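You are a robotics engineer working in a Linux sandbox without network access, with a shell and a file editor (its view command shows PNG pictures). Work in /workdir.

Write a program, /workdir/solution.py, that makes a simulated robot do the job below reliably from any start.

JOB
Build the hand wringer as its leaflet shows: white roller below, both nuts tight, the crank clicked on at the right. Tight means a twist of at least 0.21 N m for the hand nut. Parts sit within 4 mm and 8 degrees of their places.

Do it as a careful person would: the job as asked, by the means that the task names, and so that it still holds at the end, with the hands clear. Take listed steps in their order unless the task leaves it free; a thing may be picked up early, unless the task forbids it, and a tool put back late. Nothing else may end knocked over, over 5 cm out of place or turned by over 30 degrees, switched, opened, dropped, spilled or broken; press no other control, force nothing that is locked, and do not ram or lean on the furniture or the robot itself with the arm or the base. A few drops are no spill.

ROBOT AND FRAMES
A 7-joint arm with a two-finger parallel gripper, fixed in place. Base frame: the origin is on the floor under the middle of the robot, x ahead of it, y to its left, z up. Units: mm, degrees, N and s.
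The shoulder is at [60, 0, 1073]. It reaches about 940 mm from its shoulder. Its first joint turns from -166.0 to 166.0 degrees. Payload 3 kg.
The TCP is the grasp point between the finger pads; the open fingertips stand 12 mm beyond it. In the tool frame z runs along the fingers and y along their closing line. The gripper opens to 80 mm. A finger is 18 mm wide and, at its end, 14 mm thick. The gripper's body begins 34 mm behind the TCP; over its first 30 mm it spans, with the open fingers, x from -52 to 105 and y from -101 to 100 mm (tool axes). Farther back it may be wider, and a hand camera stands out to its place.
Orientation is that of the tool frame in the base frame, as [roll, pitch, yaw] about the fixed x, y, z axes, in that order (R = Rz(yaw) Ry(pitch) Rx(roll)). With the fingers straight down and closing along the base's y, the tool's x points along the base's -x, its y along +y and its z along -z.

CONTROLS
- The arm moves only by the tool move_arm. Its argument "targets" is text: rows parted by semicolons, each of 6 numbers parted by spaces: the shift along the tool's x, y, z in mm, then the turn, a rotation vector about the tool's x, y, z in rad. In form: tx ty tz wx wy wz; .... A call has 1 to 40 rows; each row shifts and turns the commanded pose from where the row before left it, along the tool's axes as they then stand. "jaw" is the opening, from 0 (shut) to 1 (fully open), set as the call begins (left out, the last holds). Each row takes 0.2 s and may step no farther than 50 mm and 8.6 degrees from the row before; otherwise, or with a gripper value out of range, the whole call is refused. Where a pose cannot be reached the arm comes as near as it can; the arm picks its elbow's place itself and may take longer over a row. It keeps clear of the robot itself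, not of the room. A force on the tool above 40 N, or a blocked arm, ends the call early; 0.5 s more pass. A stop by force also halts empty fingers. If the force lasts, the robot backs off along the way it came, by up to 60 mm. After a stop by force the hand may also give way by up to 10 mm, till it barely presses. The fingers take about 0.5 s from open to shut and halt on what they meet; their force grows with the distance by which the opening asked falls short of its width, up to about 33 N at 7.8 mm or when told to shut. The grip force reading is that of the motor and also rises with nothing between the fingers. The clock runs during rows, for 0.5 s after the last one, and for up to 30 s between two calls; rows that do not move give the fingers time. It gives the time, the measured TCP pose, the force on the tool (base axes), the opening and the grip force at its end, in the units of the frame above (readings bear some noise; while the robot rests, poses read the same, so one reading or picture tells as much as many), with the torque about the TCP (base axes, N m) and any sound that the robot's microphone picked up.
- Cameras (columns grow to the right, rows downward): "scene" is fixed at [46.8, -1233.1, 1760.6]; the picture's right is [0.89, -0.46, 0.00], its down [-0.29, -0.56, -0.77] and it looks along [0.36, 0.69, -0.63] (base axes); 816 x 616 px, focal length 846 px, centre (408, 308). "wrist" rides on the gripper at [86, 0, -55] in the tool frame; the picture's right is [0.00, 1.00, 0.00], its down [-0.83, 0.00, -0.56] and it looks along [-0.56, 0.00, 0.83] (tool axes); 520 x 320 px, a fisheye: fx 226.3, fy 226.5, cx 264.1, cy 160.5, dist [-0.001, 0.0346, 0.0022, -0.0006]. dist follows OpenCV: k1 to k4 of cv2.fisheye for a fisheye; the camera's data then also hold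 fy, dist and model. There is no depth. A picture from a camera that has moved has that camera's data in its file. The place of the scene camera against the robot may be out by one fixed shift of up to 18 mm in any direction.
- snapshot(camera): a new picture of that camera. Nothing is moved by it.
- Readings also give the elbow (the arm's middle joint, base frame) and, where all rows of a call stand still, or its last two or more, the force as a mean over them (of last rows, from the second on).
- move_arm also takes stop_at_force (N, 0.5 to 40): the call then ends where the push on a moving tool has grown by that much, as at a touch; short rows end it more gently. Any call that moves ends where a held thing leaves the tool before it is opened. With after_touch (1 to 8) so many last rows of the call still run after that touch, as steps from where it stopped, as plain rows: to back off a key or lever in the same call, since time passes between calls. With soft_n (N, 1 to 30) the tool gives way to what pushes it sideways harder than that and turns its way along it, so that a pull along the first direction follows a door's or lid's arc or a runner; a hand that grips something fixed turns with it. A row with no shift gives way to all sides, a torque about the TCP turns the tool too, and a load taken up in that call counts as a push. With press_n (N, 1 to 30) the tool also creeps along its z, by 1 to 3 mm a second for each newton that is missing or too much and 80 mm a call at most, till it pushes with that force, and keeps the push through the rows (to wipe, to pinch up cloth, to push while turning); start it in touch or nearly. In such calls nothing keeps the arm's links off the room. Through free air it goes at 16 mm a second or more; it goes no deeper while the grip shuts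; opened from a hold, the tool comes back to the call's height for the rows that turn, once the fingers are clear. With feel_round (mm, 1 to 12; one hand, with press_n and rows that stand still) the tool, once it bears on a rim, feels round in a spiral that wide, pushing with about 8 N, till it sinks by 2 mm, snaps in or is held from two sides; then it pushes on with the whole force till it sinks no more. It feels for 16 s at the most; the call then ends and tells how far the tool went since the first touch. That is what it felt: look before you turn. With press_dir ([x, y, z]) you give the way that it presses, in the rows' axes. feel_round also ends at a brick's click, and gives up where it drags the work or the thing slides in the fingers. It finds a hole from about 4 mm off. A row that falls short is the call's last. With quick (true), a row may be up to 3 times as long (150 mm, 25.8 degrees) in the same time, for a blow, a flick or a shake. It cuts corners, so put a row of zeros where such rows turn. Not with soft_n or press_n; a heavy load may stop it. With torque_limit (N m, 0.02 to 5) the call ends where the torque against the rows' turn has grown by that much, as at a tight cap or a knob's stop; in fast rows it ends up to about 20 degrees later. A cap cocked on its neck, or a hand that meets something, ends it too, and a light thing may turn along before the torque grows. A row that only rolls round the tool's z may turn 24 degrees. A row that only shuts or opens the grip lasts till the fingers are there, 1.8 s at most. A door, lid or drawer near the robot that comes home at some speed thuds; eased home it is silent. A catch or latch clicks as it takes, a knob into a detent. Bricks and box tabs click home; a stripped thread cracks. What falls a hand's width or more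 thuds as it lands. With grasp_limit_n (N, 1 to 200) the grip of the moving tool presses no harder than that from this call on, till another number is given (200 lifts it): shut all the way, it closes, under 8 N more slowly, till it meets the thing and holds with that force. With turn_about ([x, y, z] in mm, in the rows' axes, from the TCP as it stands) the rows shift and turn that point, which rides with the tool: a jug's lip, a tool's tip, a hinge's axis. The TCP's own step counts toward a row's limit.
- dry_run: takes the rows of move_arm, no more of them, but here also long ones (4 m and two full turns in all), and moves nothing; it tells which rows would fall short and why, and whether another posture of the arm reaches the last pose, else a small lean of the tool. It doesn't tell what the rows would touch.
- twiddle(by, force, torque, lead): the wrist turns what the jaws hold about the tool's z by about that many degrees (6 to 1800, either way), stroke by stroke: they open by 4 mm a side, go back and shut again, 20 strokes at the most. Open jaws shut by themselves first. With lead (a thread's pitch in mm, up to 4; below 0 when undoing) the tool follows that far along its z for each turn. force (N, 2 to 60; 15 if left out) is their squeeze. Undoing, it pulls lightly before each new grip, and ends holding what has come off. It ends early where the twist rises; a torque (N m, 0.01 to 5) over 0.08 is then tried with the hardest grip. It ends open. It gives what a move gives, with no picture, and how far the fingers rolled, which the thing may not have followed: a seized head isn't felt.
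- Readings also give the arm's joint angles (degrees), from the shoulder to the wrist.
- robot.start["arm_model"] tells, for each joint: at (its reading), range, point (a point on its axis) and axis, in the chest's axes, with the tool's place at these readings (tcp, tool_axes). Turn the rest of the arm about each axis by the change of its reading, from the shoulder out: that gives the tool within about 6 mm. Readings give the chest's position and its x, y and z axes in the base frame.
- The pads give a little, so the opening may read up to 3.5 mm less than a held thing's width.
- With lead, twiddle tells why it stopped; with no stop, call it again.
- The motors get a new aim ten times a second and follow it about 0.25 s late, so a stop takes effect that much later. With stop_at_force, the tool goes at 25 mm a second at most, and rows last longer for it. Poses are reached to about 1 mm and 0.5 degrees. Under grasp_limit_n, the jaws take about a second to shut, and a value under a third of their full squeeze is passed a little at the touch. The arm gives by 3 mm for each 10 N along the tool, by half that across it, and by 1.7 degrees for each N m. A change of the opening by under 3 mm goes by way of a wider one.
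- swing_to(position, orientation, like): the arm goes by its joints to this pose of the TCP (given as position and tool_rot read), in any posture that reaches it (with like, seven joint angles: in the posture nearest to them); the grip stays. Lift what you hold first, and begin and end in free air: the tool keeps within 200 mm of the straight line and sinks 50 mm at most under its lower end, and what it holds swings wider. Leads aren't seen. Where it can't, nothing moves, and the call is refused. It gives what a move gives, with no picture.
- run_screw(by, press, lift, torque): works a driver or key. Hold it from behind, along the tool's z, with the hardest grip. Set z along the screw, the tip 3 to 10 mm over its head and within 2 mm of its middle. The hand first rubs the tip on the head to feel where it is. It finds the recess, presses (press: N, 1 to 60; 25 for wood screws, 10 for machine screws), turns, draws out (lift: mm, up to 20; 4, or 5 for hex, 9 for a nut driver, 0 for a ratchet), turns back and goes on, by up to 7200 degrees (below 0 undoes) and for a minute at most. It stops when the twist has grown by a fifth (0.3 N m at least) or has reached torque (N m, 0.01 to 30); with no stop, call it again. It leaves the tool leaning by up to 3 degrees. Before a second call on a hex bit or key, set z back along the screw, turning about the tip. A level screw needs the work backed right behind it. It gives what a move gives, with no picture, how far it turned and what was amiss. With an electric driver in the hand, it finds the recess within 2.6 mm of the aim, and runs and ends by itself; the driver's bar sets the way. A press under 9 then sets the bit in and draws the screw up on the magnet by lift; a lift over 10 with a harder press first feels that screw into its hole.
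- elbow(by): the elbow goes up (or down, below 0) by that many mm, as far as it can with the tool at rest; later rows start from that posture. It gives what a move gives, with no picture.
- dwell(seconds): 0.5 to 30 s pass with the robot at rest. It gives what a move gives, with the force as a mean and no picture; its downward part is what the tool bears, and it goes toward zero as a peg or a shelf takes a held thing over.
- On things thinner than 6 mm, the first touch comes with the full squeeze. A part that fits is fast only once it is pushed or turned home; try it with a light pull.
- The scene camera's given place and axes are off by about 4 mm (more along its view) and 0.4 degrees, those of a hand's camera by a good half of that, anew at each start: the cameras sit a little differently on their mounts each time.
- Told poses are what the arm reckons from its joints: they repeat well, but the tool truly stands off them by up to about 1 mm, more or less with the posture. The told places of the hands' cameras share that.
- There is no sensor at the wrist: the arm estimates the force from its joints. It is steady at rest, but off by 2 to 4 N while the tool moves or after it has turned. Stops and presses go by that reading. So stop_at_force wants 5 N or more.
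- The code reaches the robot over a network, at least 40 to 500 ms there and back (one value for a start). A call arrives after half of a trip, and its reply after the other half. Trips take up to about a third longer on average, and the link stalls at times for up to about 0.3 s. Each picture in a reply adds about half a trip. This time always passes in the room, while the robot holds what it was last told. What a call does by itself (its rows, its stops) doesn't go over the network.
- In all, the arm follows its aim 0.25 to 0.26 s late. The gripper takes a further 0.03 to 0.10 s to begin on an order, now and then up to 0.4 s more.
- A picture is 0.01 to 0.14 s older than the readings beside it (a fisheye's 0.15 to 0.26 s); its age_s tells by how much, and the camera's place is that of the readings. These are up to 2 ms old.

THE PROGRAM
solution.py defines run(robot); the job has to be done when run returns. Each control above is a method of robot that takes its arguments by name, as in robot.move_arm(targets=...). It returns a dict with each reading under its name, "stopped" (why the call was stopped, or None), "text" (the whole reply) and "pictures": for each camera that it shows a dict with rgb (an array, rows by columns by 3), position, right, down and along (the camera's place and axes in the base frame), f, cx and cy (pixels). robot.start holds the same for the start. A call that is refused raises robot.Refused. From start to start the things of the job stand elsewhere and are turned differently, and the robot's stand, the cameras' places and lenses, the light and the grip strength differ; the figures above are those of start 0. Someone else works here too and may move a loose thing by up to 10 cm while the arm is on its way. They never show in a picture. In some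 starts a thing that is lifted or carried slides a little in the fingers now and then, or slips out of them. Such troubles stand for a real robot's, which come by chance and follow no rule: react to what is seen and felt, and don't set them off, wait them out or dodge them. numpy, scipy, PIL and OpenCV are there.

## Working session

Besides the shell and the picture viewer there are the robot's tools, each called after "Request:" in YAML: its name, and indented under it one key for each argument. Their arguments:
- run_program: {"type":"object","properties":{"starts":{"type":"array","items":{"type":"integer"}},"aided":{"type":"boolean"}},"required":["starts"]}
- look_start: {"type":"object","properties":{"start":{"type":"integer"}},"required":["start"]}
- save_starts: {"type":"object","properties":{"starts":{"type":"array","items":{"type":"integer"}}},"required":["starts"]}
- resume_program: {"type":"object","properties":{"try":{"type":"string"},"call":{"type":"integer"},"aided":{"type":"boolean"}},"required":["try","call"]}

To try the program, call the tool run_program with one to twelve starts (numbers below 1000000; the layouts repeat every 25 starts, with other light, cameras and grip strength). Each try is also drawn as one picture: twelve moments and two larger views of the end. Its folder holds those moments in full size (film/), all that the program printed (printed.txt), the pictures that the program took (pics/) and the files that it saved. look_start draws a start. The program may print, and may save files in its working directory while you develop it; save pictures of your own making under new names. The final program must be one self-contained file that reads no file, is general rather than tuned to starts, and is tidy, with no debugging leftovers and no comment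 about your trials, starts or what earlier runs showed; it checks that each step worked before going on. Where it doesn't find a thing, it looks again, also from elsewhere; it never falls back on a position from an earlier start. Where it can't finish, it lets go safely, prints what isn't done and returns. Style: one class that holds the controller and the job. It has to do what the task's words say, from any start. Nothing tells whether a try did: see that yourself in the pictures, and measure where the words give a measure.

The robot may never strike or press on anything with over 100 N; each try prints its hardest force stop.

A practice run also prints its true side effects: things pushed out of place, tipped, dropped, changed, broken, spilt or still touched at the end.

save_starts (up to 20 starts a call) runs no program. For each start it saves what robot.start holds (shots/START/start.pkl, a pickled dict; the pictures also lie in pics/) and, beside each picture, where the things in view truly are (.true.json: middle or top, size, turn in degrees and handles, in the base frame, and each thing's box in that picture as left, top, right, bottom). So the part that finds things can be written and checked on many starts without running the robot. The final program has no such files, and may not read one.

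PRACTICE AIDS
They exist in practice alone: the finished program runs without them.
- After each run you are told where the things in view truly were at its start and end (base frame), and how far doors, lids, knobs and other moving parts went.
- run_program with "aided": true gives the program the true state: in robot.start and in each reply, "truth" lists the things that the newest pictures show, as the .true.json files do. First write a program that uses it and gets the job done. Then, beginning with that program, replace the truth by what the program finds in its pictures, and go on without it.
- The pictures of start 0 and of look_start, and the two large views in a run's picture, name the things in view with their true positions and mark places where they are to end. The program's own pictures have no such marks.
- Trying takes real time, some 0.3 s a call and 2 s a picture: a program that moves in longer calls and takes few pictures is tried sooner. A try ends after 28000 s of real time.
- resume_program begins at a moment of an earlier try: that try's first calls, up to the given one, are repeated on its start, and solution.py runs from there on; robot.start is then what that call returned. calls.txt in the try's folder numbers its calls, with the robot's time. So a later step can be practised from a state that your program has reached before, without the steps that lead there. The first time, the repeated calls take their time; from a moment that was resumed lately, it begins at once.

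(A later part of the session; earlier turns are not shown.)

```bash
cd /workdir && for s in 534 546; do echo == $s; ./lh 059_start$s 'DROP|TROUBLE|MARK|stop|STOP' 150 | tail -45; done
```

```text
== 534
   c636 t1240 move_ stop_at_force=10 [-547.4 -139.6 1.84] F [-1.63 0.77 1.70] w 42.90 
== MARK lined call 650 cpu 219
   c651 t1263 move_ stop_at_force=7 [125.0 -1.27 166.0] F [-0.07 -4.74 0.39] w 24.00 {'stopped': "stopped in row 6: touch",
== MARK left buffer call 660 cpu 220
   c672 t1321 move_ stop_at_force=10 [-424.2 -124.7 16.5] F [-0.35 0.07 0.70] w 40.00 
DROP left buffer [-427.0 -123.5 188.2 -1.38 -0.29 1.16]
== MARK dropped call 677 cpu 221
TROUBLE TEST left buffer
   c689 t1349 move_ stop_at_force=10 [-427.2 -123.3 16.4] F [-0.57 -0.00 0.90] w 40.00 
== MARK lined call 698 cpu 223
   c699 t1364 move_ stop_at_force=7 [-124.0 -1.34 158.0] F [-0.71 0.14 0.40] w 20.80 
== MARK right buffer call 706 cpu 224
   c720 t1402 move_ stop_at_force=10 [-162.6 -269.5 2.37] F [-0.63 -1.49 0.10] w 40.00 
== MARK lined call 733 cpu 228
   c734 t1424 move_ stop_at_force=7 [123.4 -3.96 165.0] F [-0.22 0.92 1.00] w 21.10 {'stopped': "stopped in row 7: touch",
   c735 t1432 move_ press_n=8 feel_round=3 press_dir=[-0.94, -0.004, 0.341] [124.8 -3.65 153.9] F [-0.56 -0.99 -0.00] w 21.10 {'stopped': 'stopped in 
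== MARK top beam call 739 cpu 229
   c753 t1465 move_ stop_at_force=10 [371.7 -57.9 14.0] F [-2.69 -0.17 0.20] w 75.90 
DROP top beam [0.13 0.06 214.9 -0.01 0.20 180.0]
== MARK dropped call 763 cpu 234
== MARK left hand nut call 765 cpu 234
   c785 t1520 move_ stop_at_force=10 [182.1 3.12 15.6] F [-0.77 -1.07 -1.00] w 49.70 
   c794 t1531 move_ stop_at_force=7 [400.9 4.16 14.9] F [-1.56 -0.02 1.40] w 32.10 
   c810 t1559 move_ stop_at_force=10 [400.7 3.81 13.4] F [1.43 -1.12 1.50] w 50.00 
DROP left hand nut [-16.0 -68.3 219.7 0.05 0.02 57.6]
== MARK dropped call 818 cpu 240
TROUBLE TEST left hand nut
   c842 t1622 move_ stop_at_force=10 [-15.9 -217.6 15.0] F [0.21 -0.07 1.00] w 49.70 
   c856 t1645 move_ stop_at_force=7 [-316.4 -162.7 19.0] F [-0.57 0.28 1.60] w 31.90 {'stopped': "stopped in row 8: touch",
   c883 t1705 move_ stop_at_force=10 [296.3 54.6 14.4] F [0.71 -0.70 1.70] w 50.00 
== MARK lined call 897 cpu 269
   c898 t1727 move_ stop_at_force=7 [-123.8 -20.1 200.8] F [0.98 1.56 1.20] w 32.10 {'stopped': "stopped in row 5: touch",
   c899 t1732 move_ press_n=8 feel_round=3 press_dir=[0.023, -0.002, 1.0] [-123.9 -19.0 194.3] F [1.07 -0.77 1.10] w 32.10 {'stopped': 'stopped in row
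   c908 t1744 move_ stop_at_force=10 [-125.1 -19.1 194.2] F [0.08 -1.20 0.50] w 45.90 
   c918 t1828 move_ stop_at_force=10 [-125.6 -19.7 190.5] F [0.97 1.71 -0.50] w 45.60 
   c928 t1910 move_ stop_at_force=10 [-125.5 -19.5 186.1] F [1.00 -0.70 1.70] w 45.60 
== MARK right hand nut call 969 cpu 271
   c1138 t2378 move_ stop_at_force=10 [-306.8 -163.1 16.8] F [0.13 0.71 0.60] w 50.00 
   c1151 t2398 move_ stop_at_force=7 [-316.1 -164.6 15.3] F [-0.85 0.13 0.30] w 31.30 
   c1165 t2422 move_ stop_at_force=10 [-317.0 -165.5 13.7] F [0.41 1.42 0.20] w 50.00 
DROP right hand nut [124.3 -59.8 219.3 -0.22 0.11 -0.04]
== MARK dropped call 1174 cpu 422
TROUBLE TEST right hand nut
   c1211 t2517 move_ stop_at_force=10 [187.0 -94.7 24.2] F [-0.63 -0.64 -0.40] w 50.00 
   c1223 t2534 move_ stop_at_force=7 [317.3 -4.72 24.1] F [0.09 -1.06 3.80] w 31.90 
== 546
== MARK dropped call 581 cpu 138
TROUBLE TEST top beam
   c598 t1088 move_ stop_at_force=10 [223.0 -96.9 27.7] F [0.14 0.00 1.50] w 75.70  
== MARK lined call 610 cpu 152
   c611 t1106 move_ stop_at_force=7 [0.01 -0.11 178.8] F [-0.42 -0.85 1.10] w 57.40  
== MARK left hand nut call 616 cpu 152
TROUBLE the hand nut cannot be got at where it lies
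TROUBLE the hand nut cannot be got at where it lies
   c678 t1255 move_ stop_at_force=10 [176.3 11.2 20.5] F [-0.64 -0.92 0.20] w 50.00  
   c689 t1270 move_ stop_at_force=7 [321.5 -162.3 21.2] F [-2.33 -1.21 2.20] w 32.50  
   c705 t1296 move_ stop_at_force=10 [322.4 -161.9 13.0] F [-0.64 -0.78 1.40] w 49.60  
== MARK lined call 718 cpu 188
   c719 t1316 move_ stop_at_force=7 [-124.8 -20.2 193.7] F [0.71 -0.99 1.00] w 32.10 {'stopped': "stopped in row 4: touch"
   c728 t1329 move_ stop_at_force=10 [-125.1 -20.3 194.4] F [0.70 1.27 0.50] w 46.10  
   c738 t1408 move_ stop_at_force=10 [-124.9 -20.6 190.4] F [-0.00 0.42 -0.90] w 46.20  
   c749 t1490 move_ stop_at_force=10 [-125.2 -20.7 186.9] F [0.07 0.21 -1.30] w 45.80  
== MARK right hand nut call 812 cpu 189
   c824 t1580 move_ stop_at_force=10 [319.6 3.42 13.3] F [0.28 0.85 1.10] w 50.00  
DROP right hand nut [128.8 21.2 216.0 -0.14 0.01 0.12]
== MARK dropped call 830 cpu 191
TROUBLE the right hand nut is not seen in its place
   c862 t1665 move_ stop_at_force=10 [274.2 39.9 41.4] F [-1.91 -1.06 -1.40] w 39.50 {'stopped': 'stopped in row 5: the arm was blocked (forearm on so
TROUBLE the fingers met something on their way to the hand nut
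   c876 t1695 move_ stop_at_force=10 [273.3 39.0 41.4] F [-0.07 -0.78 -0.90] w 39.50 {'stopped': 'stopped in row 4: the arm was blocked (forearm on so
TROUBLE the fingers met something on their way to the hand nut
   c889 t1724 move_ stop_at_force=10 [272.9 39.3 40.1] F [-1.70 0.99 -0.40] w 39.50 {'stopped': 'stopped in row 4: the arm was blocked (forearm on som
TROUBLE the fingers met something on their way to the hand nut
   c901 t1753 move_ stop_at_force=10 [275.6 40.0 14.4] F [0.07 -2.19 2.50] w 49.60 {'hardest press of base, trunk or arm so far': '45 N',
   c909 t1764 move_ stop_at_force=7 [283.3 -164.8 14.5] F [0.71 0.28 1.40] w 31.40 {'hardest press of base, trunk or arm so far': '45 N',
   c936 t1808 move_ stop_at_force=10 [282.8 -164.2 15.5] F [0.35 -0.07 1.80] w 50.00 {'hardest press of base, trunk or arm so far': '45 N',
   c950 t1830 move_ stop_at_force=7 [320.0 -163.6 21.1] F [-0.07 -1.06 0.80] w 32.10 {'stopped': "stopped in row 8: touch", 'hardest press of base, tr
   c971 t1870 move_ stop_at_force=10 [340.1 -154.1 15.8] F [-0.78 -2.76 0.40] w 50.00 {'hardest press of base, trunk or arm so far': '45 N',
   c985 t1891 move_ stop_at_force=7 [361.1 -162.0 23.8] F [-0.28 0.14 1.60] w 32.10 {'hardest press of base, trunk or arm so far': '45 N',
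   c1004 t1925 move_ stop_at_force=10 [370.6 -184.4 16.0] F [-0.14 -0.42 1.50] w 50.00 {'hardest press of base, trunk or arm so far': '45 N',
   c1017 t1945 move_ stop_at_force=7 [360.3 -162.2 22.8] F [0.64 1.63 -0.20] w 32.10 {'hardest press of base, trunk or arm so far': '45 N',
   c1033 t1973 move_ stop_at_force=10 [374.1 -181.4 15.9] F [1.34 0.21 0.70] w 50.00 {'hardest press of base, trunk or arm so far': '45 N',
   c1043 t1996 move_ stop_at_force=7 [399.9 -163.0 22.6] F [0.07 -1.20 1.70] w 32.10 {'hardest press of base, trunk or arm so far': '45 N',
   c1061 t2032 move_ stop_at_force=10 [409.7 -142.0 16.3] F [1.20 -0.78 1.90] w 50.00 {'hardest press of base, trunk or arm so far': '45 N',
   c1074 t2052 move_ stop_at_force=7 [400.2 -162.0 20.0] F [-0.99 -0.99 1.90] w 32.10 {'stopped': "stopped in row 8: touch", 'hardest press of base, t
   c1094 t2092 move_ stop_at_force=10 [389.2 -159.7 15.2] F [-0.00 1.41 1.40] w 50.00 {'hardest press of base, trunk or arm so far': '45 N',
   c1099 t2099 move_  [370.9 -195.5 66.5] F [0.57 -1.13 -0.30] w 0.00 {'stopped': 'stopped in row 7: the held thing left the tool', 'hardest press of 
TROUBLE the hand nut slipped out of the fingers
   c1118 t2142 move_ stop_at_force=10 [382.4 -163.5 21.8] F [-1.41 1.41 0.80] w 49.70 {'hardest press of base, trunk or arm so far': '45 N',
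   c1132 t2162 move_ stop_at_force=7 [364.3 -165.2 15.9] F [-0.64 -1.48 4.10] w 31.80 {'hardest press of base, trunk or arm so far': '45 N',
   c1154 t2200 move_ stop_at_force=10 [361.4 -163.0 13.8] F [1.34 -3.61 3.00] w 49.80 {'hardest press of base, trunk or arm so far': '45 N',
```

```bash
cd /workdir && cat src/e_motion.py
```

```text
from d_search import *  # BUILD


HOVER = 45.0


class Trouble(Exception):
    """A step did not go as planned."""


class Lost(Trouble):
    """The held part has fallen."""


class Upset(Trouble):
    """The frame may have been moved."""


class Barred(Trouble):
    """There is no clear way to a pose."""


class Wringer:
    """The controller and the job."""

    def __init__(self, robot):
        self.robot = robot
        self.arm = read_arm(robot.start)
        self.clicked = False
        self.note(robot.start)
        self.aim = self.tool
        self.told_mount = inv(self.tool) @ camera_pose(robot.start["pictures"]["wrist"])
        self.mount = self.told_mount.copy()
        self.frame = self.board = self.card = self.wood = self.held = None
        self.loose, self.mirages, self.failed_grips, self.drags = [], [], [], []
        self.built, self.hints, self.falls = {}, {}, {}

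    # ------------------------------------------------------------ moving

    def note(self, reply):
        self.reply = reply
        self.tool = pose(reply["position"], Rotation.from_euler("xyz", reply["tool_rot"], degrees=True).as_matrix())
        self.joints, self.force = np.array(reply["joint angles"]), np.array(reply["contact_force"])
        self.width = reply["width"]
        for sound in re.findall("snap|click|pop", str(reply.get("heard"))):
            self.clicked = sound != "pop"
        return reply["stopped"]

    def move(self, *targets, speed=150.0, rest=0, opening=None, **options):
        """Straight lines through the poses, then rows of rest. Gives the reason for a stop, if any."""
        rows, here = [], self.aim
        for target in targets:
            distance, degrees = gap(here, target)
            count = int(max(distance / (0.2 * speed), degrees / 7.5)) + 1
            path = [between(here, target, k / count) for k in range(count + 1)]
            rows += [untwist(inv(a) @ b) for a, b in zip(path, path[1:])]
            here = target
        rows += [np.zeros(6)] * rest
        if opening is not None:
            options["jaw"] = float(np.clip(opening / 80, 0, 1))
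        for first in range(0, len(rows), 40):
            text = "; ".join(" ".join(f"{value:.5f}" for value in row) for row in rows[first:first + 40])
            if self.note(self.robot.move_arm(targets=text, **options)):
                break
        self.settle(here)
        return self.reply["stopped"]

    def settle(self, aim):
        """Keeps track of the commanded pose, and notices when the held part is gone."""
        distance, degrees = gap(aim, self.tool)
        self.aim = aim if distance < 1.3 and degrees < 0.7 and not self.reply["stopped"] else self.tool
        if self.held and self.width < self.held.width - 5:
            held, self.held = self.held, None
            self.falls[held.kind.name] = apply(self.tool @ held.in_hand, held.kind.spot)
            self.hint(held.kind, self.falls[held.kind.name])
            raise Lost(f"the {held.kind.name} slipped out of the fingers")

    def in_tool(self, direction):
        return (direction @ self.tool[:3, :3]).round(3).tolist()

    def parts(self, without=None):
        return [part for part in self.loose + list(self.built.values()) if part is not without]

    def card_crates(self):
        return moved(self.frame, [BEHIND]) if self.card is None else moved(self.card, CARD.crates)

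    def obstacles(self, without=None, floor=True):
        column = moved(pose(self.arm.points[1]), [crate(-100, 100, -100, 100, -400, 100)])
        return np.concatenate([column, moved(self.board, BOARD.crates[0 if floor else 2:]), moved(self.frame, FRAME.crates),
                               self.card_crates()] + [moved(part.pose, part.kind.crates) for part in self.parts(without)])

    def clearance(self, tools, opening, load=None, without=None, joints=None, floor=True):
        """Room round the hand at each tool pose. load is what it holds, as crates in the tool frame."""
        own = hand_crates(opening) if load is None else np.concatenate([hand_crates(opening), load])
        movers = moved(np.reshape(tools, (-1, 4, 4)), own)
        if joints is not None:
            movers = np.concatenate([movers, forearm_crates(*forward(self.arm, joints)[1:])], 1)
        fixed = self.obstacles(without, floor)
        return np.concatenate([separation(movers[k:k + 100], fixed) for k in range(0, len(movers), 100)])

    def load(self):
        return moved(self.held.in_hand, self.held.kind.crates) if self.held else None

    def way_out(self, tool, joints):
        """The nearest pose, straight up or straight back from this one, with room to swing; and its posture."""
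        best = (-np.inf, tool, joints)
        for way in (EZ, -tool[:3, 2]):
            tools = np.array([pose(length * way) @ tool for length in range(0, 280, 10)])
            path, miss = solve(self.arm, tools, joints, 25)
            room = self.clearance(tools, self.width, self.load(), joints=path)
            room[(miss > 1) | (leeway(self.arm, path) < 1)] = -1
            k = np.argmax(np.minimum(room, 18))
            if k == 0 and room[0] >= 18:
                return tool, joints
            worth = min(room[1:k + 1].min(initial=room[k]), 4) + 0.1 * min(room[k], 18) - 0.01 * k
            if worth > best[0]:
                best = worth, tools[k], path[k]
        return best[1:]

    def bends(self, ends):
        """Postures between two others that take a load round the front of the frame rather than across the work."""
        start, stop = apply(inv(self.frame), forward(self.arm, ends)[0][:, :3, 3])
        if not any(min(start[0], stop[0]) + 50 < s * POST_X < max(start[0], stop[0]) - 50 for s in SIDES):
            return []
        corners = np.array([(np.clip(x, -180, 180), -95, z) for x, _, z in (start, stop)])
        lengths = np.linalg.norm(np.diff([start, *corners, stop], axis=0), axis=1).cumsum()
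        seeds = ends[0] + np.outer(lengths[:2] / lengths[1], ends[1] - ends[0])
        tools = forward(self.arm, seeds)[0]
        tools[:, :3, 3] = apply(self.frame, corners)
        joints, miss = solve(self.arm, tools, seeds, 25, spare=4)
        return joints[miss < 10]

    def route(self, goal):
        """Postures that lead from here to the goal posture, no higher than it takes to pass clear of everything."""
        ends = np.array([self.joints, goal])
        tools = forward(self.arm, ends)[0]
        best = None
        for height in self.board[2, 3] + np.array([-100, 90, 130, 180, 230, 270, 310, 350, 400]):
            raised = tools.copy()
            raised[:, 2, 3] = np.maximum(tools[:, 2, 3], height)
            middle = solve(self.arm, raised, ends, 25, spare=4)[0]
            low = tools[:, 2, 3] < height - 5
            stops = [ends[0], *middle[:1][low[:1]], *(self.bends(middle) if self.held else ()), *middle[1:][low[1:]], ends[1]]
            path = np.concatenate([np.linspace(a, b, int(np.abs((b - a) * [1, 1, 1, 1, .4, .4, .3]).max() / 1.5) + 3)
                                   for a, b in zip(stops, stops[1:])])
            along = forward(self.arm, path)[0]
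            room = self.clearance(along, self.width, self.load(), joints=path)
            away = np.linalg.norm(along[:, None, :3, 3] - tools[:, :3, 3], axis=2)
            spare = (room - np.minimum(25, (room[[0, -1]] - 3 + 0.06 * away).min(1))).min()
            if best is None or spare > best[0] + 0.5:
                best = spare, stops, room.min() - min(room[0], room[-1], 7)
            if spare >= 0:
                return stops
        if best[2] < -1:
            raise Barred("there is no clear way for the arm")
        return best[1]

    def travel(self, target, goal=None):
        """Goes to a pose: straight out of and into tight places, and by the joints through the free air between."""
        if goal is None:
            (goal,), (room,) = postures(self.arm, target)
            if room < 0:
                raise Trouble("a pose is out of reach")
        out = self.way_out(self.aim, self.joints)[0]
        if gap(out, self.aim)[0] > 1 and self.move(out, speed=120):
            raise Upset(f"the arm met something ({self.reply['stopped']})")
        gate, goal = self.way_out(target, goal)
        stops = self.route(goal)
        legs = [np.linspace(a, b, int(np.abs((b - a) * [1, 1, 1, 1, 1, 1, .4]).max() / 50) + 1, endpoint=False)
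                for a, b in zip(stops, stops[1:])]
        stops = [*np.concatenate(legs), goal]
        for start, stop in zip(stops, stops[1:]):
            self.swing(start, stop, gate if stop is goal else None)
        if gap(gate, target)[0] > 1 and self.move(target, speed=100):
            raise Upset(f"the arm met something ({self.reply['stopped']})")

    def swing(self, start, stop, target=None):
        """Goes evenly from one posture to another. Rows keep the hand on that way, as swing_to may take one of its own;
        it only serves to set the posture, and the exact target if there is one, right at the end."""
        tools = forward(self.arm, np.linspace(start, stop, 11))[0]
        count = int(10 * np.max([np.divide(gap(a, b), (45, 7)) for a, b in zip(tools, tools[1:])])) + 1
        shares = np.minimum(np.arange(0.5, count + 1) / count, 1)
        stopped = self.move(*forward(self.arm, start + np.outer(shares, stop - start))[0], speed=245)
        if re.search("force|block", str(stopped)):
            raise Upset(f"the arm met something ({stopped})")
        if np.abs(self.joints - stop).max() > 8 or gap(self.tool, tools[-1])[0] > 5: LOG("   POSTURE from", start, "wanted", stop, "got", self.joints, *gap(self.tool, tools[-1]), stopped)  # DEV
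        if target is None and not stopped and np.abs(self.joints - stop).max() < 10:
            return
        target = tools[-1] if target is None else target
        angles = Rotation.from_matrix(target[:3, :3]).as_euler("xyz", degrees=True)
        try:
            stopped = self.note(self.robot.swing_to(position=target[:3, 3].tolist(), orientation=angles.tolist(),
                                                    like=stop.tolist()))
            self.settle(target)
        except self.robot.Refused:
            stopped = self.move(target)
        if stopped or gap(self.tool, target)[0] > 12:
            raise Upset(f"the arm did not get there ({stopped})")

    # ------------------------------------------------------------ looking

    def look(self):
        """A picture of the hand camera, once the arm has come to rest."""
        time.sleep(0.35)
        picture = self.robot.snapshot(camera="wrist")["pictures"]["wrist"]
        self.tool = camera_pose(picture) @ inv(self.told_mount)
        view = make_view(picture, self.tool @ self.mount, self.tool, self.width)
        view.index = KEEP(picture, view)  # DEV
        if self.wood is not None:
            view.wood[1:] = self.wood[1:]
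            balance(view, self.board).wood[1:] = self.wood[1:]
        return view

    def look_at(self, point, distance, facing=None, unlike=(), lean=0.0):
        """Takes a picture of a point from that far. facing is the wanted heading of the view, unlike the tool poses
        whose headings to avoid; lean tips the camera toward looking straight down."""
        outward = unit((point - self.arm.points[1]) * [1, 1, 0])
        tools, cost = [], []
        choices = itertools.product(range(0, 360, 15), (0, -12, 12, 24, 36), {lean, lean / 2, 0.0}, (0, 50))
        for yaw, tilt, pitch, farther in choices:
            T = turn(np.cross(outward, EZ), tilt) @ turn(EZ, yaw) @ aimed(-EZ, -EX) @ turn(EY, pitch)
            tools.append(pose(point - apply(T @ self.mount, (distance + farther) * unit([0, -0.1, 1]))) @ T)
            off = lambda other: abs((yaw - other + 180) % 360 - 180)
            cost.append(abs(tilt) + abs(pitch - lean) + 2.5 * farther + (0 if facing is None else off(facing))
                        + sum(2 * max(0, 80 - off(heading(-other[:3, 0]))) for other in unlike))
        tools, cost = np.array(tools), np.array(cost)
        for body, T in self.screens(point)[:-1 if self.held else None]:
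            here = apply(inv(T), point)
            if not inside(body, here + 3 * np.r_[np.eye(3), -np.eye(3)]).any():
                cost += 150 * blocked(body, here, (inv(T) @ tools @ self.mount)[:, :3, 3], 1)
        joints, room = postures(self.arm, tools)
        good = np.flatnonzero(room > 4)
        if len(good):
            good = good[self.clearance(tools[good], self.width, self.load(), joints=joints[good]) > 18]
        cost += 0.08 * np.abs(joints - self.joints).max(1) + np.maximum(0, 20 - room) + (20 - joints[:, 5]).clip(0, 20)
        for best in good[cost[good].argsort()][:20:4]:
            with contextlib.suppress(Barred):
                self.travel(tools[best], joints[best])
                return self.look()
        if distance > 500:
            raise Trouble("a place cannot be looked at")
        return self.look_at(point, distance + 100, facing, unlike, lean)
```

```bash
cd /workdir && cat src/g_grip.py
```

```text
    # ------------------------------------------------------------ choosing a grip

    def strain(self, tools, before, opening, without):
        """The cost of going straight from the poses `before` to the tool poses; infinite where it cannot be done."""
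        cost = np.full(len(tools), np.inf)
        floor = separation(moved(tools, hand_crates(opening)), moved(self.board, BOARD.crates[:2]))
        i = np.flatnonzero((floor > 0.4) & np.isfinite(slant(tools)))
        if len(i):
            joints, spare = postures(self.arm, tools[i])
            i, joints, spare = i[spare > 3], joints[spare > 3], spare[spare > 3]
        if len(i):
            earlier, miss = solve(self.arm, before[i], joints)
            spare = np.minimum(spare, np.where(miss < 0.5, leeway(self.arm, earlier), 0))
            room = np.min([self.clearance(T, opening, without=without, joints=q, floor=False)
                           for T, q in ((tools[i], joints), ((tools[i] + before[i]) / 2, None), (before[i], earlier))], 0)
            cost[i] = np.where((spare > 3) & (room > 0.8), 5 * np.maximum(0, 7 - room) + 1.5 * np.maximum(0, 15 - spare)
                               + np.maximum(0, 15 - joints[:, 5]).clip(0, 30), np.inf)
        return cost

    def handiness(self, part, places, holds):
        """Roughly what the best of these grips would cost if the part lay at each of the places."""
        tools = (shift(z=4) @ np.array(places)[:, None] @ [grip.tool for grip in holds]).reshape(-1, 4, 4)
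        cost = slant(tools) + self.strain(tools, tools @ shift(z=-HOVER), min(80, holds[0].width + 18), part)
        return (cost.reshape(len(places), -1) + [grip.cost for grip in holds]).min(1)

    def ways_to_turn(self, part, places):
        """For each place of a flat part that lies on its face, the cost and the tool poses of turning it over there:
        the hand lifts one end till the part hangs, and trails it down to where the other end was."""
        length, _, thick = part.kind.size
        reach, end = length - 27, length / 2 - 27
        arc = [shift(end), shift(end, 0, reach + 20), shift(end, 0, reach + 20) @ turn(EY, -30)]
        arc += [shift(end) @ turn(EY, -a) @ shift(z=reach + 3) @ turn(EY, a - np.interp(a, (0, 40, 90), (30, 55, 0)))
                for a in range(20, 91, 10)]
        ways = np.array(places)[:, None, None] @ [shift(z=min(thick - 13.5, 3)) @ OVER @ half @ arc @ aimed(-EZ, s * EX)
                                                  for half in HALF_TURNS for s in SIDES]
        tools = ways.reshape(-1, 4, 4)
        costs = self.strain(tools, tools @ shift(z=-20), 80, part).reshape(ways.shape[:3]).max(2)
        costs[ground(apply(inv(self.board), ways[:, :, 0, :3, 3])) != 0] = np.inf
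        return costs.min(1), ways[np.arange(len(ways)), costs.argmin(1)]

    def ways_to_grip(self, part, fitting):
        """Grips on a lying part, raised till the fingers clear the ground. Those that only move it may be askew."""
        skews = [(UPRIGHT, 0)]
        if not fitting:
            skews += [(turn(EX, a), 2.5 * abs(a)) for a in (-8, 8, -16, 16)]
            skews += [(turn(EZ, a), 1.5 * abs(a)) for a in (-10, 10, -20, 20) if part.kind in (BLOCK, PAD)]
        options = []
        for grip in part.kind.grips:
            square = part.pose @ grip.tool
            if square[2, 2] < -0.45 and abs(square[2, 1]) < 0.62 and (grip.fitting or not fitting):
                options += [Record(tool=square @ skew, skew=skew, width=grip.width, opening=min(80, grip.width + play),
                                   cost=grip.cost + extra + 12 * (play < 10)) for skew, extra in skews for play in (18, 8)]
        tips = np.array(list(itertools.product((-9, 9), (-14, -0.01, 0.01, 14), (12,))))
        pad, crates, usable = np.mgrid[-6:7:4, 0:1, -4:11:1.5].reshape(3, -1).T, part.kind.crates, []
        for option in options:
            sweep = np.concatenate([tips + np.sign(tips) * (0, width / 2, 0) for width in (option.width, option.opening)])
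            sweep = apply(inv(self.board) @ option.tool, sweep)
            lift = max(0.0, (ground(sweep) + 1.3 - sweep[:, 2]).max())
            option.tool = option.tool @ pose(lift * option.tool[2, :3] * (1, 0, 1) / (1 - option.tool[2, 1] ** 2))
            within = inv(part.pose) @ option.tool
            touches = apply(within, pad + np.outer(SIDES, EY)[:, None] * (option.width / 2 - 2.5))
            local = np.einsum("sncj,cjk->snck", touches[:, :, None] - crates[:, :, 3], crates[:, :, :3])
            bearing = (np.abs(local) < crates[:, :, 4]).all(3).any(2).mean(1).min()
            if lift < 9 and bearing > 0.22:
                option.hold = within @ option.skew.T
                option.cost += lift + 100 * max(0, 0.5 - bearing) + slant(option.tool)
                option.cost += 40 * sum(max(gap(option.tool, failed)) < 15 for failed in self.failed_grips)
                usable.append(option)
        return sorted(usable, key=lambda option: option.cost)

    def choose_grip(self, part, options, ends, back):
        """The best grip that both takes the part where it lies and leaves it at one of the ends (pose, cost).
        back: the shift from an end to where the last straight stretch begins."""
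        extra = np.array([cost for _, cost in ends for _ in part.kind.alike])
        ends = np.array([end @ same for end, _ in ends for same in part.kind.alike])
        best, known = Record(cost=np.inf), {}
        for first in range(0, len(options) if len(ends) else 0, 50):
            batch = [option for option in options[first:first + 50] if option.cost + extra.min() < best.cost - 10]
            fresh = [option for option in batch if not hasattr(option, "strain")]
            for opening in {option.opening for option in fresh}:
                some = [option for option in fresh if option.opening == opening]
                tools = np.array([option.tool for option in some])
                for option, strain in zip(some, self.strain(tools, tools @ shift(z=-HOVER), opening, part)):
                    option.strain = strain
            for option in sorted(batch, key=lambda option: option.cost + option.strain):
                tools = ends @ option.hold
                costs = option.cost + option.strain + extra + slant(tools) + 2 - 2 * tools[:, :3, 0] @ option.tool[:3, 0]
                tried = [e for e in np.argsort(costs) if costs[e] < best.cost - 5]
                keys = {e: (option.width, *np.round(tools[e, :3] * (50, 50, 50, 1) + 0.01).ravel()) for e in tried}
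                new = dict(itertools.islice({key: tools[e] for e, key in keys.items() if key not in known}.items(), 150))
                if new:
                    poses = np.array(list(new.values()))
                    known.update(zip(new, self.strain(poses, pose(back) @ poses, option.width + 10, part)))
                for e, key in keys.items():
                    if costs[e] + known.get(key, np.inf) < best.cost:
                        best = Record(**{**vars(option), "cost": costs[e] + known[key], "end": ends[e], "direct": False})
        return best if best.cost < np.inf else None

    def next_step(self, sort):
        return next(step for step in LEAFLET if step.kind is sort and step.name not in self.built)

    def seats(self, step):
        """The poses at which the step's part may be let go, each with a cost, and the way back from them."""
        seat, rolls = self.frame @ step.seat, range(-70, 71, 10) if step.kind is CRANK else (0,)
        return ([(seat @ shift(z=step.slack) @ turn(EZ, roll), 0.3 * abs(roll) + 20 * bool(roll)) for roll in rolls],
                seat[:3, 2] * (step.entry - step.slack + 12))

    def fitting_grips(self, part):
        """The few best grips for building a part in, wherever it comes from."""
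        holds = [grip for grip in part.kind.grips if grip.fitting and grip.tool[2, 2] < -0.6][:60]
        ends, back = self.seats(self.next_step(part.kind))
        ends = np.array([end @ same for end, _ in ends for same in part.kind.alike[::1 + len(part.kind.alike) // 7]])
        tools = (ends[:, None] @ [grip.tool for grip in holds]).reshape(-1, 4, 4)
        cost = (slant(tools) + self.strain(tools, pose(back) @ tools, holds[0].width + 10, part)).reshape(len(ends), -1)
        holds = [Record(tool=grip.tool, width=grip.width, cost=grip.cost + best) for grip, best in zip(holds, cost.min(0))]
        return sorted(holds, key=lambda grip: grip.cost)[:4]

    def plan_direct(self, part):
        plan = self.choose_grip(part, self.ways_to_grip(part, True), *self.seats(self.next_step(part.kind)))
        if plan:
            plan.direct = True
        return plan

    def plan_aside(self, part, options=None):
        """Takes a part to a free place on the board from where it is easy to build in, or at least to a better lie."""
        sort, options, fixed = part.kind, options or self.ways_to_grip(part, False), self.obstacles(part, floor=False)
        spots = np.array([self.board @ shift(*spot) for spot in np.mgrid[-400:401:40, -80:121:40].reshape(2, -1).T])
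        poles = moved(spots, [crate(-1, 1, -1, 1, 0, 150)])
        room = separation(poles, fixed, 80) + 0.5 * separation(poles, moved(self.frame, FRAME.crates), 150)
        reach = np.linalg.norm((spots[:, :3, 3] - self.arm.points[1])[:, :2], axis=1)
        way = np.linalg.norm(spots[:, :3, 3] - part.pose[:3, 3], axis=1)
        spots = spots[np.argsort(0.3 * np.maximum(0, np.abs(reach - 560) - 80) + 0.07 * way - room)]
        leans = [(UPRIGHT, 0)]
        if abs(part.pose[2, 2]) < 0.6 or part.pose[2, 2] < 0 and sort is not BUFFER:
            leans += [(turn(axis, a), abs(a)) for axis in (EX, EY) for a in (-20, -10, 10, 20)]
        standing = lambda spot, T: spot @ shift(z=-apply(T, sort.body.corners)[:, 2].min()) @ T
        holds = self.fitting_grips(part)
        for rest, some in itertools.product(sort.rests, (spots[:2], spots[2:8], spots[8:40:4])):
            places = [spot @ turn(EZ, yaw) for spot in some for yaw in range(0, 360, 30)]
            lying = np.array([standing(place, rest) for place in places])
            space = separation(moved(lying, sort.crates), fixed)
            costs = np.where(space > 12, 30 - space, np.inf)
            if rest is OVER and sort.face:
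                costs += self.ways_to_turn(part, lying)[0]
            else:
                costs += self.handiness(part, lying, holds) if rest is UPRIGHT else 100
            plan = self.choose_grip(part, options, [(standing(place, lean @ rest), cost + extra) for lean, extra in leans
                                                    for place, cost in zip(places, costs) if cost < np.inf], 40 * EZ)
            if plan or all(getattr(option, "strain", 0) == np.inf for option in options):
                return plan
        return None

    def plan(self, part, detour):
        """How to take a part: straight to its seat, or to a handy place first, which counts `detour` more."""
        direct = self.plan_direct(part) if detour else None
        aside = None if direct and direct.cost < detour + 10 else self.plan_aside(part)
        return direct if direct and (not aside or direct.cost < aside.cost + detour) else aside

    def plan_drag(self, part):
        """A shift, not yet tried from there, after which the part can be gripped; and a tool pose that presses on it."""
        sort, on_board = part.kind, inv(self.board) @ part.pose
        up = np.abs(on_board[2, :3]).argmax()
        tilt = np.cross(on_board[:3, up] * np.sign(on_board[2, up]), EZ)
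        flat = pose(on_board[:3, 3], Rotation.from_rotvec(tilt).as_matrix() @ on_board[:3, :3])
        shifts = [turn(EZ, a)[:3, 0] * length for a in range(0, 360, 20) for length in (25, 45, 70, 100, 140)]
        ends = []
        for way in shifts:
            points = apply(pose(way) @ flat, sort.sketch.points)
            ends.append(self.board @ shift(z=ground(points).max() - points[:, 2].min()) @ pose(way) @ flat)
        fixed = self.obstacles(part, floor=False)
        if apply(on_board, sort.sketch.points)[:, 2].min() < -6 and np.linalg.norm(tilt) < 0.025:
            fixed = np.concatenate([fixed, moved(self.board, BOARD.crates[1:2])])
        shifts, ends = np.array(shifts) @ self.board[:3, :3].T, np.array(ends)
        room = np.array([separation(moved([pose(share * way) @ part.pose for way in shifts], sort.crates), fixed)
                         for share in np.linspace(0, 1, 6)])
        holds = sorted((grip for grip in sort.grips if (flat @ grip.tool)[2, 2] < -0.99), key=lambda grip: grip.cost)[:6]
        reach = np.linalg.norm((ends[:, :3, 3] - self.arm.points[1])[:, :2], axis=1)
        cost = 0.15 * np.linalg.norm(shifts, axis=1) + 0.5 * np.maximum(0, reach - 730) + 0.5 * (30 - room[-1])
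        cost += np.minimum(self.handiness(part, ends, holds), 150) if holds else 0
        cost[(room.min(0) < min(room[0, 0] - 0.5, 8)) | (apply(inv(self.board), ends[:, :3, 3])[:, 1] < -150)] = np.inf
        for start, way in self.drags:
            if np.linalg.norm(start - apply(part.pose, sort.middle)) < 20:
                cost[unit(shifts) @ unit(way) > 0.6] = np.inf

        tools, effort = [], []
        others = np.outer((-40, 40, -75, 75), EX) if sort.long else [HANDLE - sort.spot] if sort is CRANK else []
        for aside in (0 * EX, *others):
            plumb = apply(part.pose, sort.spot + aside) + np.outer(np.arange(60, -30, -0.5), EZ)
            top = plumb[inside(sort.body, apply(inv(part.pose), plumb + 7 * part.pose[:3, 1])).argmax()]
            for yaw, pitch in itertools.product(range(0, 360, 20), (0, -15, 15, -30, 30, -45, 45)):
                T = turn(EZ, yaw) @ aimed(-EZ, EX) @ turn(EY, pitch)
                tools.append(pose(top - apply(T, (8 * np.sign(-pitch), 0, 12))) @ T)
                effort.append(0.2 * np.linalg.norm(aside))
        tools = np.array(tools)
        pressing = lambda way: self.strain(pose(way + 4 * EZ) @ tools, pose(way + 40 * EZ) @ tools, 0, part)
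        effort += slant(tools) + pressing(0 * EZ)
        for k in np.argsort(cost)[:5]:
            total = cost[k] + effort + pressing(shifts[k] / 2) + pressing(shifts[k])
            if total.min() < np.inf:
                return shifts[k], tools[total.argmin()]
        return None

    # ------------------------------------------------------------ handling

    def drag(self, part):
        """Presses the shut fingers on a part that cannot be gripped where it lies, and slides it along."""
        plan = self.plan_drag(part)
        if not plan:
            raise Trouble(f"the {part.kind.name} cannot be got at where it lies")
        way, tool = plan
        LOG("drag", part.kind.name, way @ self.frame[:3, :3], inv(self.frame) @ tool)  # DEV
        self.move(rest=1, opening=0)
        self.travel(shift(z=35) @ tool)
        self.move(shift(z=-5) @ tool, stop_at_force=6, speed=15)
        self.forget(part)
        self.drags.append((apply(part.pose, part.kind.middle), way))
        self.hint(part.kind, part.pose[:3, 3] + way)
        self.move(pose(way) @ self.aim, speed=20, press_n=10, press_dir=self.in_tool(-EZ), stop_at_force=20)
        self.move(shift(z=40) @ self.aim)
        self.move(rest=1, opening=80)

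    def turn_over(self, part):
        """Turns a flat part over in a grip so light that it swings. False if there is no room for that where it lies."""
        on_board = inv(self.board) @ part.pose
        flat = shift(*on_board[:2, 3], part.kind.size[2]) @ turn(EZ, heading(on_board[:3, 0])) @ OVER
        (cost,), ((first, *others),) = self.ways_to_turn(part, [self.board @ flat])
        LOG("turn over", part.kind.name, cost)  # DEV
        if cost == np.inf:
            return False
        self.move(rest=1, opening=80)
        self.travel(first @ shift(z=-HOVER))
        MARK("turning")  # DEV
        self.reach_for(part, first)
        self.forget(part)
        self.move(rest=10, opening=0, grasp_limit_n=2.5 if part.kind is PAN else 7)
        for tool in others:
            if abs(self.width - part.kind.size[1]) > 3 or self.move(tool, speed=40):
                break
        self.move(rest=3, opening=80, grasp_limit_n=200)
        self.move(self.aim @ shift(z=-100))
        return True

    def close_in(self, part, detour):
        """Brings the open hand over a part, seen closely from two sides. Gives the plan for it, or None to begin anew."""
        middle, plan = apply(part.pose, part.kind.middle), self.plan(part, detour)
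        distance = 150 + 0.3 * part.kind.size[0]
        change = lambda: gap(plan.tool, part.pose @ plan.hold @ plan.skew)
        if self.width < 78:
            self.move(rest=1, opening=80)
        views = [self.look_at(middle, distance, unlike=[plan.tool] if plan else [], lean=12)]
        self.review(views[0], middle)
        for _ in range(4):
            if not self.is_loose(part):
                break
            if not plan or change()[0] > 3 or change()[1] > 5:
                plan = self.plan(part, detour)
            slides_well = part.kind.long and not part.kind.rolls and abs(part.pose[2, 2]) > 0.97
            if plan and not (plan.cost > 110 and slides_well and self.plan_drag(part)):
                self.move(rest=1, opening=plan.opening)
                self.failed_grips.append(plan.tool)
                self.travel(plan.tool @ shift(z=-HOVER))
                self.failed_grips.pop()
                views.append(self.look())
            elif len(views) > 1:
                return self.drag(part)
            else:
                plan = None
                views.append(self.look_at(middle, distance, unlike=[views[0].tool], lean=12))
            borne_out = self.read_anew(part, views)
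            self.review(views[-1], middle, part if borne_out else None)
            LOG("plan", *((plan.cost, "grip", plan.hold, "skew", untwist(plan.skew)[3:] * 57.3, "open", plan.opening, "direct", plan.direct, "change", *change()) if plan else (None,)))  # DEV
            if borne_out and part.kind.face and part.pose[2, 2] < -0.98 and self.turn_over(part):
                return None
            if plan and self.is_loose(part) and change()[0] < 4 and change()[1] < 6:
                if self.clearance(part.pose @ plan.hold @ plan.skew, plan.opening, without=part, floor=False)[0] > 0:
                    return plan
                plan = None
        return None

    def reach_for(self, part, target):
        if self.move(target, stop_at_force=10, speed=50) and gap(self.tool, target)[0] > 3:
            self.move(self.tool @ shift(z=-HOVER))
            raise Trouble(f"the fingers met something on their way to the {part.kind.name}")

    def lifted(self):
        """Where to lift the part just gripped: straight up, or at a slant if something hangs over it."""
        ways = [35 * EZ] + [25 * EZ + 40 * turn(EZ, a)[:3, 0] for a in range(0, 360, 45)]
        ends = [pose(way) @ self.aim @ shift(z=-10) for way in ways]
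        tools = [between(self.aim, end, share) for end in ends for share in (0, 0.3, 0.65, 1)]
        room = self.clearance(tools, self.width, self.load(), floor=False).reshape(len(ends), -1)
        LOG("lift", room[0], room[:, 1:].clip(max=10).sum(1))  # DEV
        return ends[0 if room[0].min() > min(room[0, 0] - 3, 0) else room[:, 1:].clip(max=10).sum(1).argmax()]

    def pick_up(self, part, plan):
        target = part.pose @ plan.hold @ plan.skew
        self.failed_grips.append(target)
        self.reach_for(part, target)
        self.move(rest=3, opening=0)
        self.forget(part)
        if not -4.5 < self.width - plan.width < (1.5 if plan.skew is UPRIGHT else 8):
            self.move(rest=2, opening=plan.opening)
            self.move(self.aim @ shift(z=-HOVER))
            raise Trouble(f"the fingers did not close square on the {part.kind.name}")
        x, _, z, _, pitch, _ = untwist(plan.skew @ inv(self.tool) @ target @ plan.skew.T)
        as_it_lay = inv(self.tool) @ part.pose
        self.held = Record(kind=part.kind, width=self.width, origin=part.pose,
                           in_hand=twist([x, 0, z, 0, pitch, 0]) @ inv(plan.hold))
        self.move(self.lifted(), speed=100)
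        self.failed_grips.pop()
        self.check_hold(self.look(), [] if plan.skew is UPRIGHT else [as_it_lay, between(as_it_lay, self.held.in_hand, 0.5)])

    def check_hold(self, view, others=()):
        """Reads from a view how the held part sits between the fingers: it may have slid or tipped there.
        A slide across the fingers or along the line of sight takes better evidence."""
        held, sort = self.held, self.held.kind
        T = self.tool @ held.in_hand
        along = T[:3, 0] if sort.long else self.tool[:3, 0]
        pivot = aimed(np.cross(along, self.tool[:3, 1]), along, apply(self.tool, 5 * EZ))
        slides = np.mgrid[(slice(0, 1) if sort.long else slice(-9, 10, 1.5), slice(0, 1), slice(-6, 13, 1.5))]
        slides, guesses = slides.reshape(3, -1).T @ pivot[:3, :3].T, []
        ray = unit(pivot[:3, 3] - view.eye[:3, 3])
        odds = lambda slide: 1 / (1 + (slide @ ray / 20) ** 2 + (slide @ self.tool[:3, 0] / 8) ** 2)
        for pitch in range(-35, 36, 5):
            tipped = pivot @ turn(EY, pitch) @ inv(pivot) @ T
            scores = likeness(sort, tipped, [view], slides, rough=True) * odds(slides) ** 0.5
            guesses.append((scores.max(), pose(slides[scores.argmax()]) @ tipped))
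        guesses = [guess for _, guess in sorted(guesses, key=lambda guess: -guess[0])[:3]]
        readings = [fit(sort.body, guess, [view], (2, 0.2, 1.5, 0.3, 3, 0.3), (5, 3, 2, 1.5), about=pivot)
                    for guess in [T, *guesses, *(self.tool @ other for other in others)]]
        scores = np.array([rating(sort, reading, [view]) * odds((reading @ inv(T) @ pivot - pivot)[:3, 3])
                           for reading in readings])
        best = scores.argmax() if scores.max() > 1.15 * scores[0] + 0.02 else 0
        held.score = scores[best]  # DEV
        SEEN("held", held, [view], readings[best])  # DEV
        LOG("   slide", inv(self.tool) @ readings[best] @ inv(held.in_hand), scores, "truth off", OFF(sort, readings[best], self.tool))  # DEV
        held.in_hand = inv(self.tool) @ readings[best]

    def let_go(self, away=None):
        """Opens the fingers and draws the hand back. Gives the pose at which the part was left."""
        held, self.held = self.held, None
        left = self.tool @ held.in_hand
        self.move(rest=3, opening=held.width + 10)
        self.move(self.aim @ shift(z=-HOVER) if away is None else pose(away) @ self.aim, speed=120)
        return left

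    def present_hold(self):
        return [Record(tool=self.tool, hold=inv(self.held.in_hand), width=self.held.width, cost=0.0, strain=0.0)]

    def set_down(self, place):
        """Puts the held part down at the place or, where its hold does not allow that, at another."""
        sort, part = self.held.kind, Record(kind=self.held.kind, pose=place)
        tool = shift(z=3) @ place @ inv(self.held.in_hand)
        if self.strain(tool[None], shift(z=40) @ tool[None], self.held.width + 6, None)[0] == np.inf:
            plan = self.plan_aside(part, self.present_hold())
            hanging = aimed(-EZ, self.tool[:3, 0]) @ self.held.in_hand
            place = plan.end if plan else pose(apply(place, sort.middle) - apply(hanging, sort.middle)) @ hanging
            LOG("other place", plan and plan.cost, inv(self.frame) @ place)  # DEV
        self.travel(shift(z=40) @ place @ inv(self.held.in_hand))
        view = self.look()
        self.check_hold(view)
        self.review(view, place[:3, 3])
        tool = place @ inv(self.held.in_hand)
        self.move(shift(z=30) @ tool)
        self.move(shift(z=-0.5) @ tool, stop_at_force=7, speed=20)
        self.hint(sort, self.let_go()[:3, 3], 170)

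    def fetch(self, step):
        """Ends with a part for the step in the hand, held so that it can be built in."""
        def effort(part):
            at, on_the_work = part.pose[:3, 3], part.pose[2, 3] > self.frame[2, 3] + 70
            way = np.linalg.norm(at - apply(self.frame, step.seat[:3, 3])) / 2 + np.linalg.norm(at - self.tool[:3, 3])
            return way - 400 * abs(part.pose[2, 2]) - 2000 * on_the_work

        detour = 45
        for _ in range(12):
            part = min(self.lying(step.kind), key=effort)
            plan = self.close_in(part, detour)
            if plan:
                self.pick_up(part, plan)
                if plan.direct:
                    return
                self.set_down(plan.end)
                detour += 100
        raise Trouble(f"the {step.kind.name} could not be picked up the right way")

    def make_room(self, step):
        """Moves away the parts that would be hard to get at once this step's part is in."""
        future = Record(kind=step.kind, pose=self.frame @ step.seat)
        for part in list(self.loose):
            near = (np.abs(apply(inv(self.frame), part.pose[:3, 3])[:2]) < (270, 130)).all()
            if not near or part.kind.long or not self.is_loose(part):
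                continue
            now = self.plan_aside(part)
            self.loose.append(future)
            later = self.plan_aside(part)
            self.loose.pop()
            LOG("room", part.kind.name, now and now.cost, later and later.cost)  # DEV
            if now and (not later or later.cost > now.cost + 30):
                plan = self.close_in(part, None)
                if plan:
                    self.pick_up(part, plan)
                    self.set_down(plan.end)
                self.follow_hint(part.kind)
```

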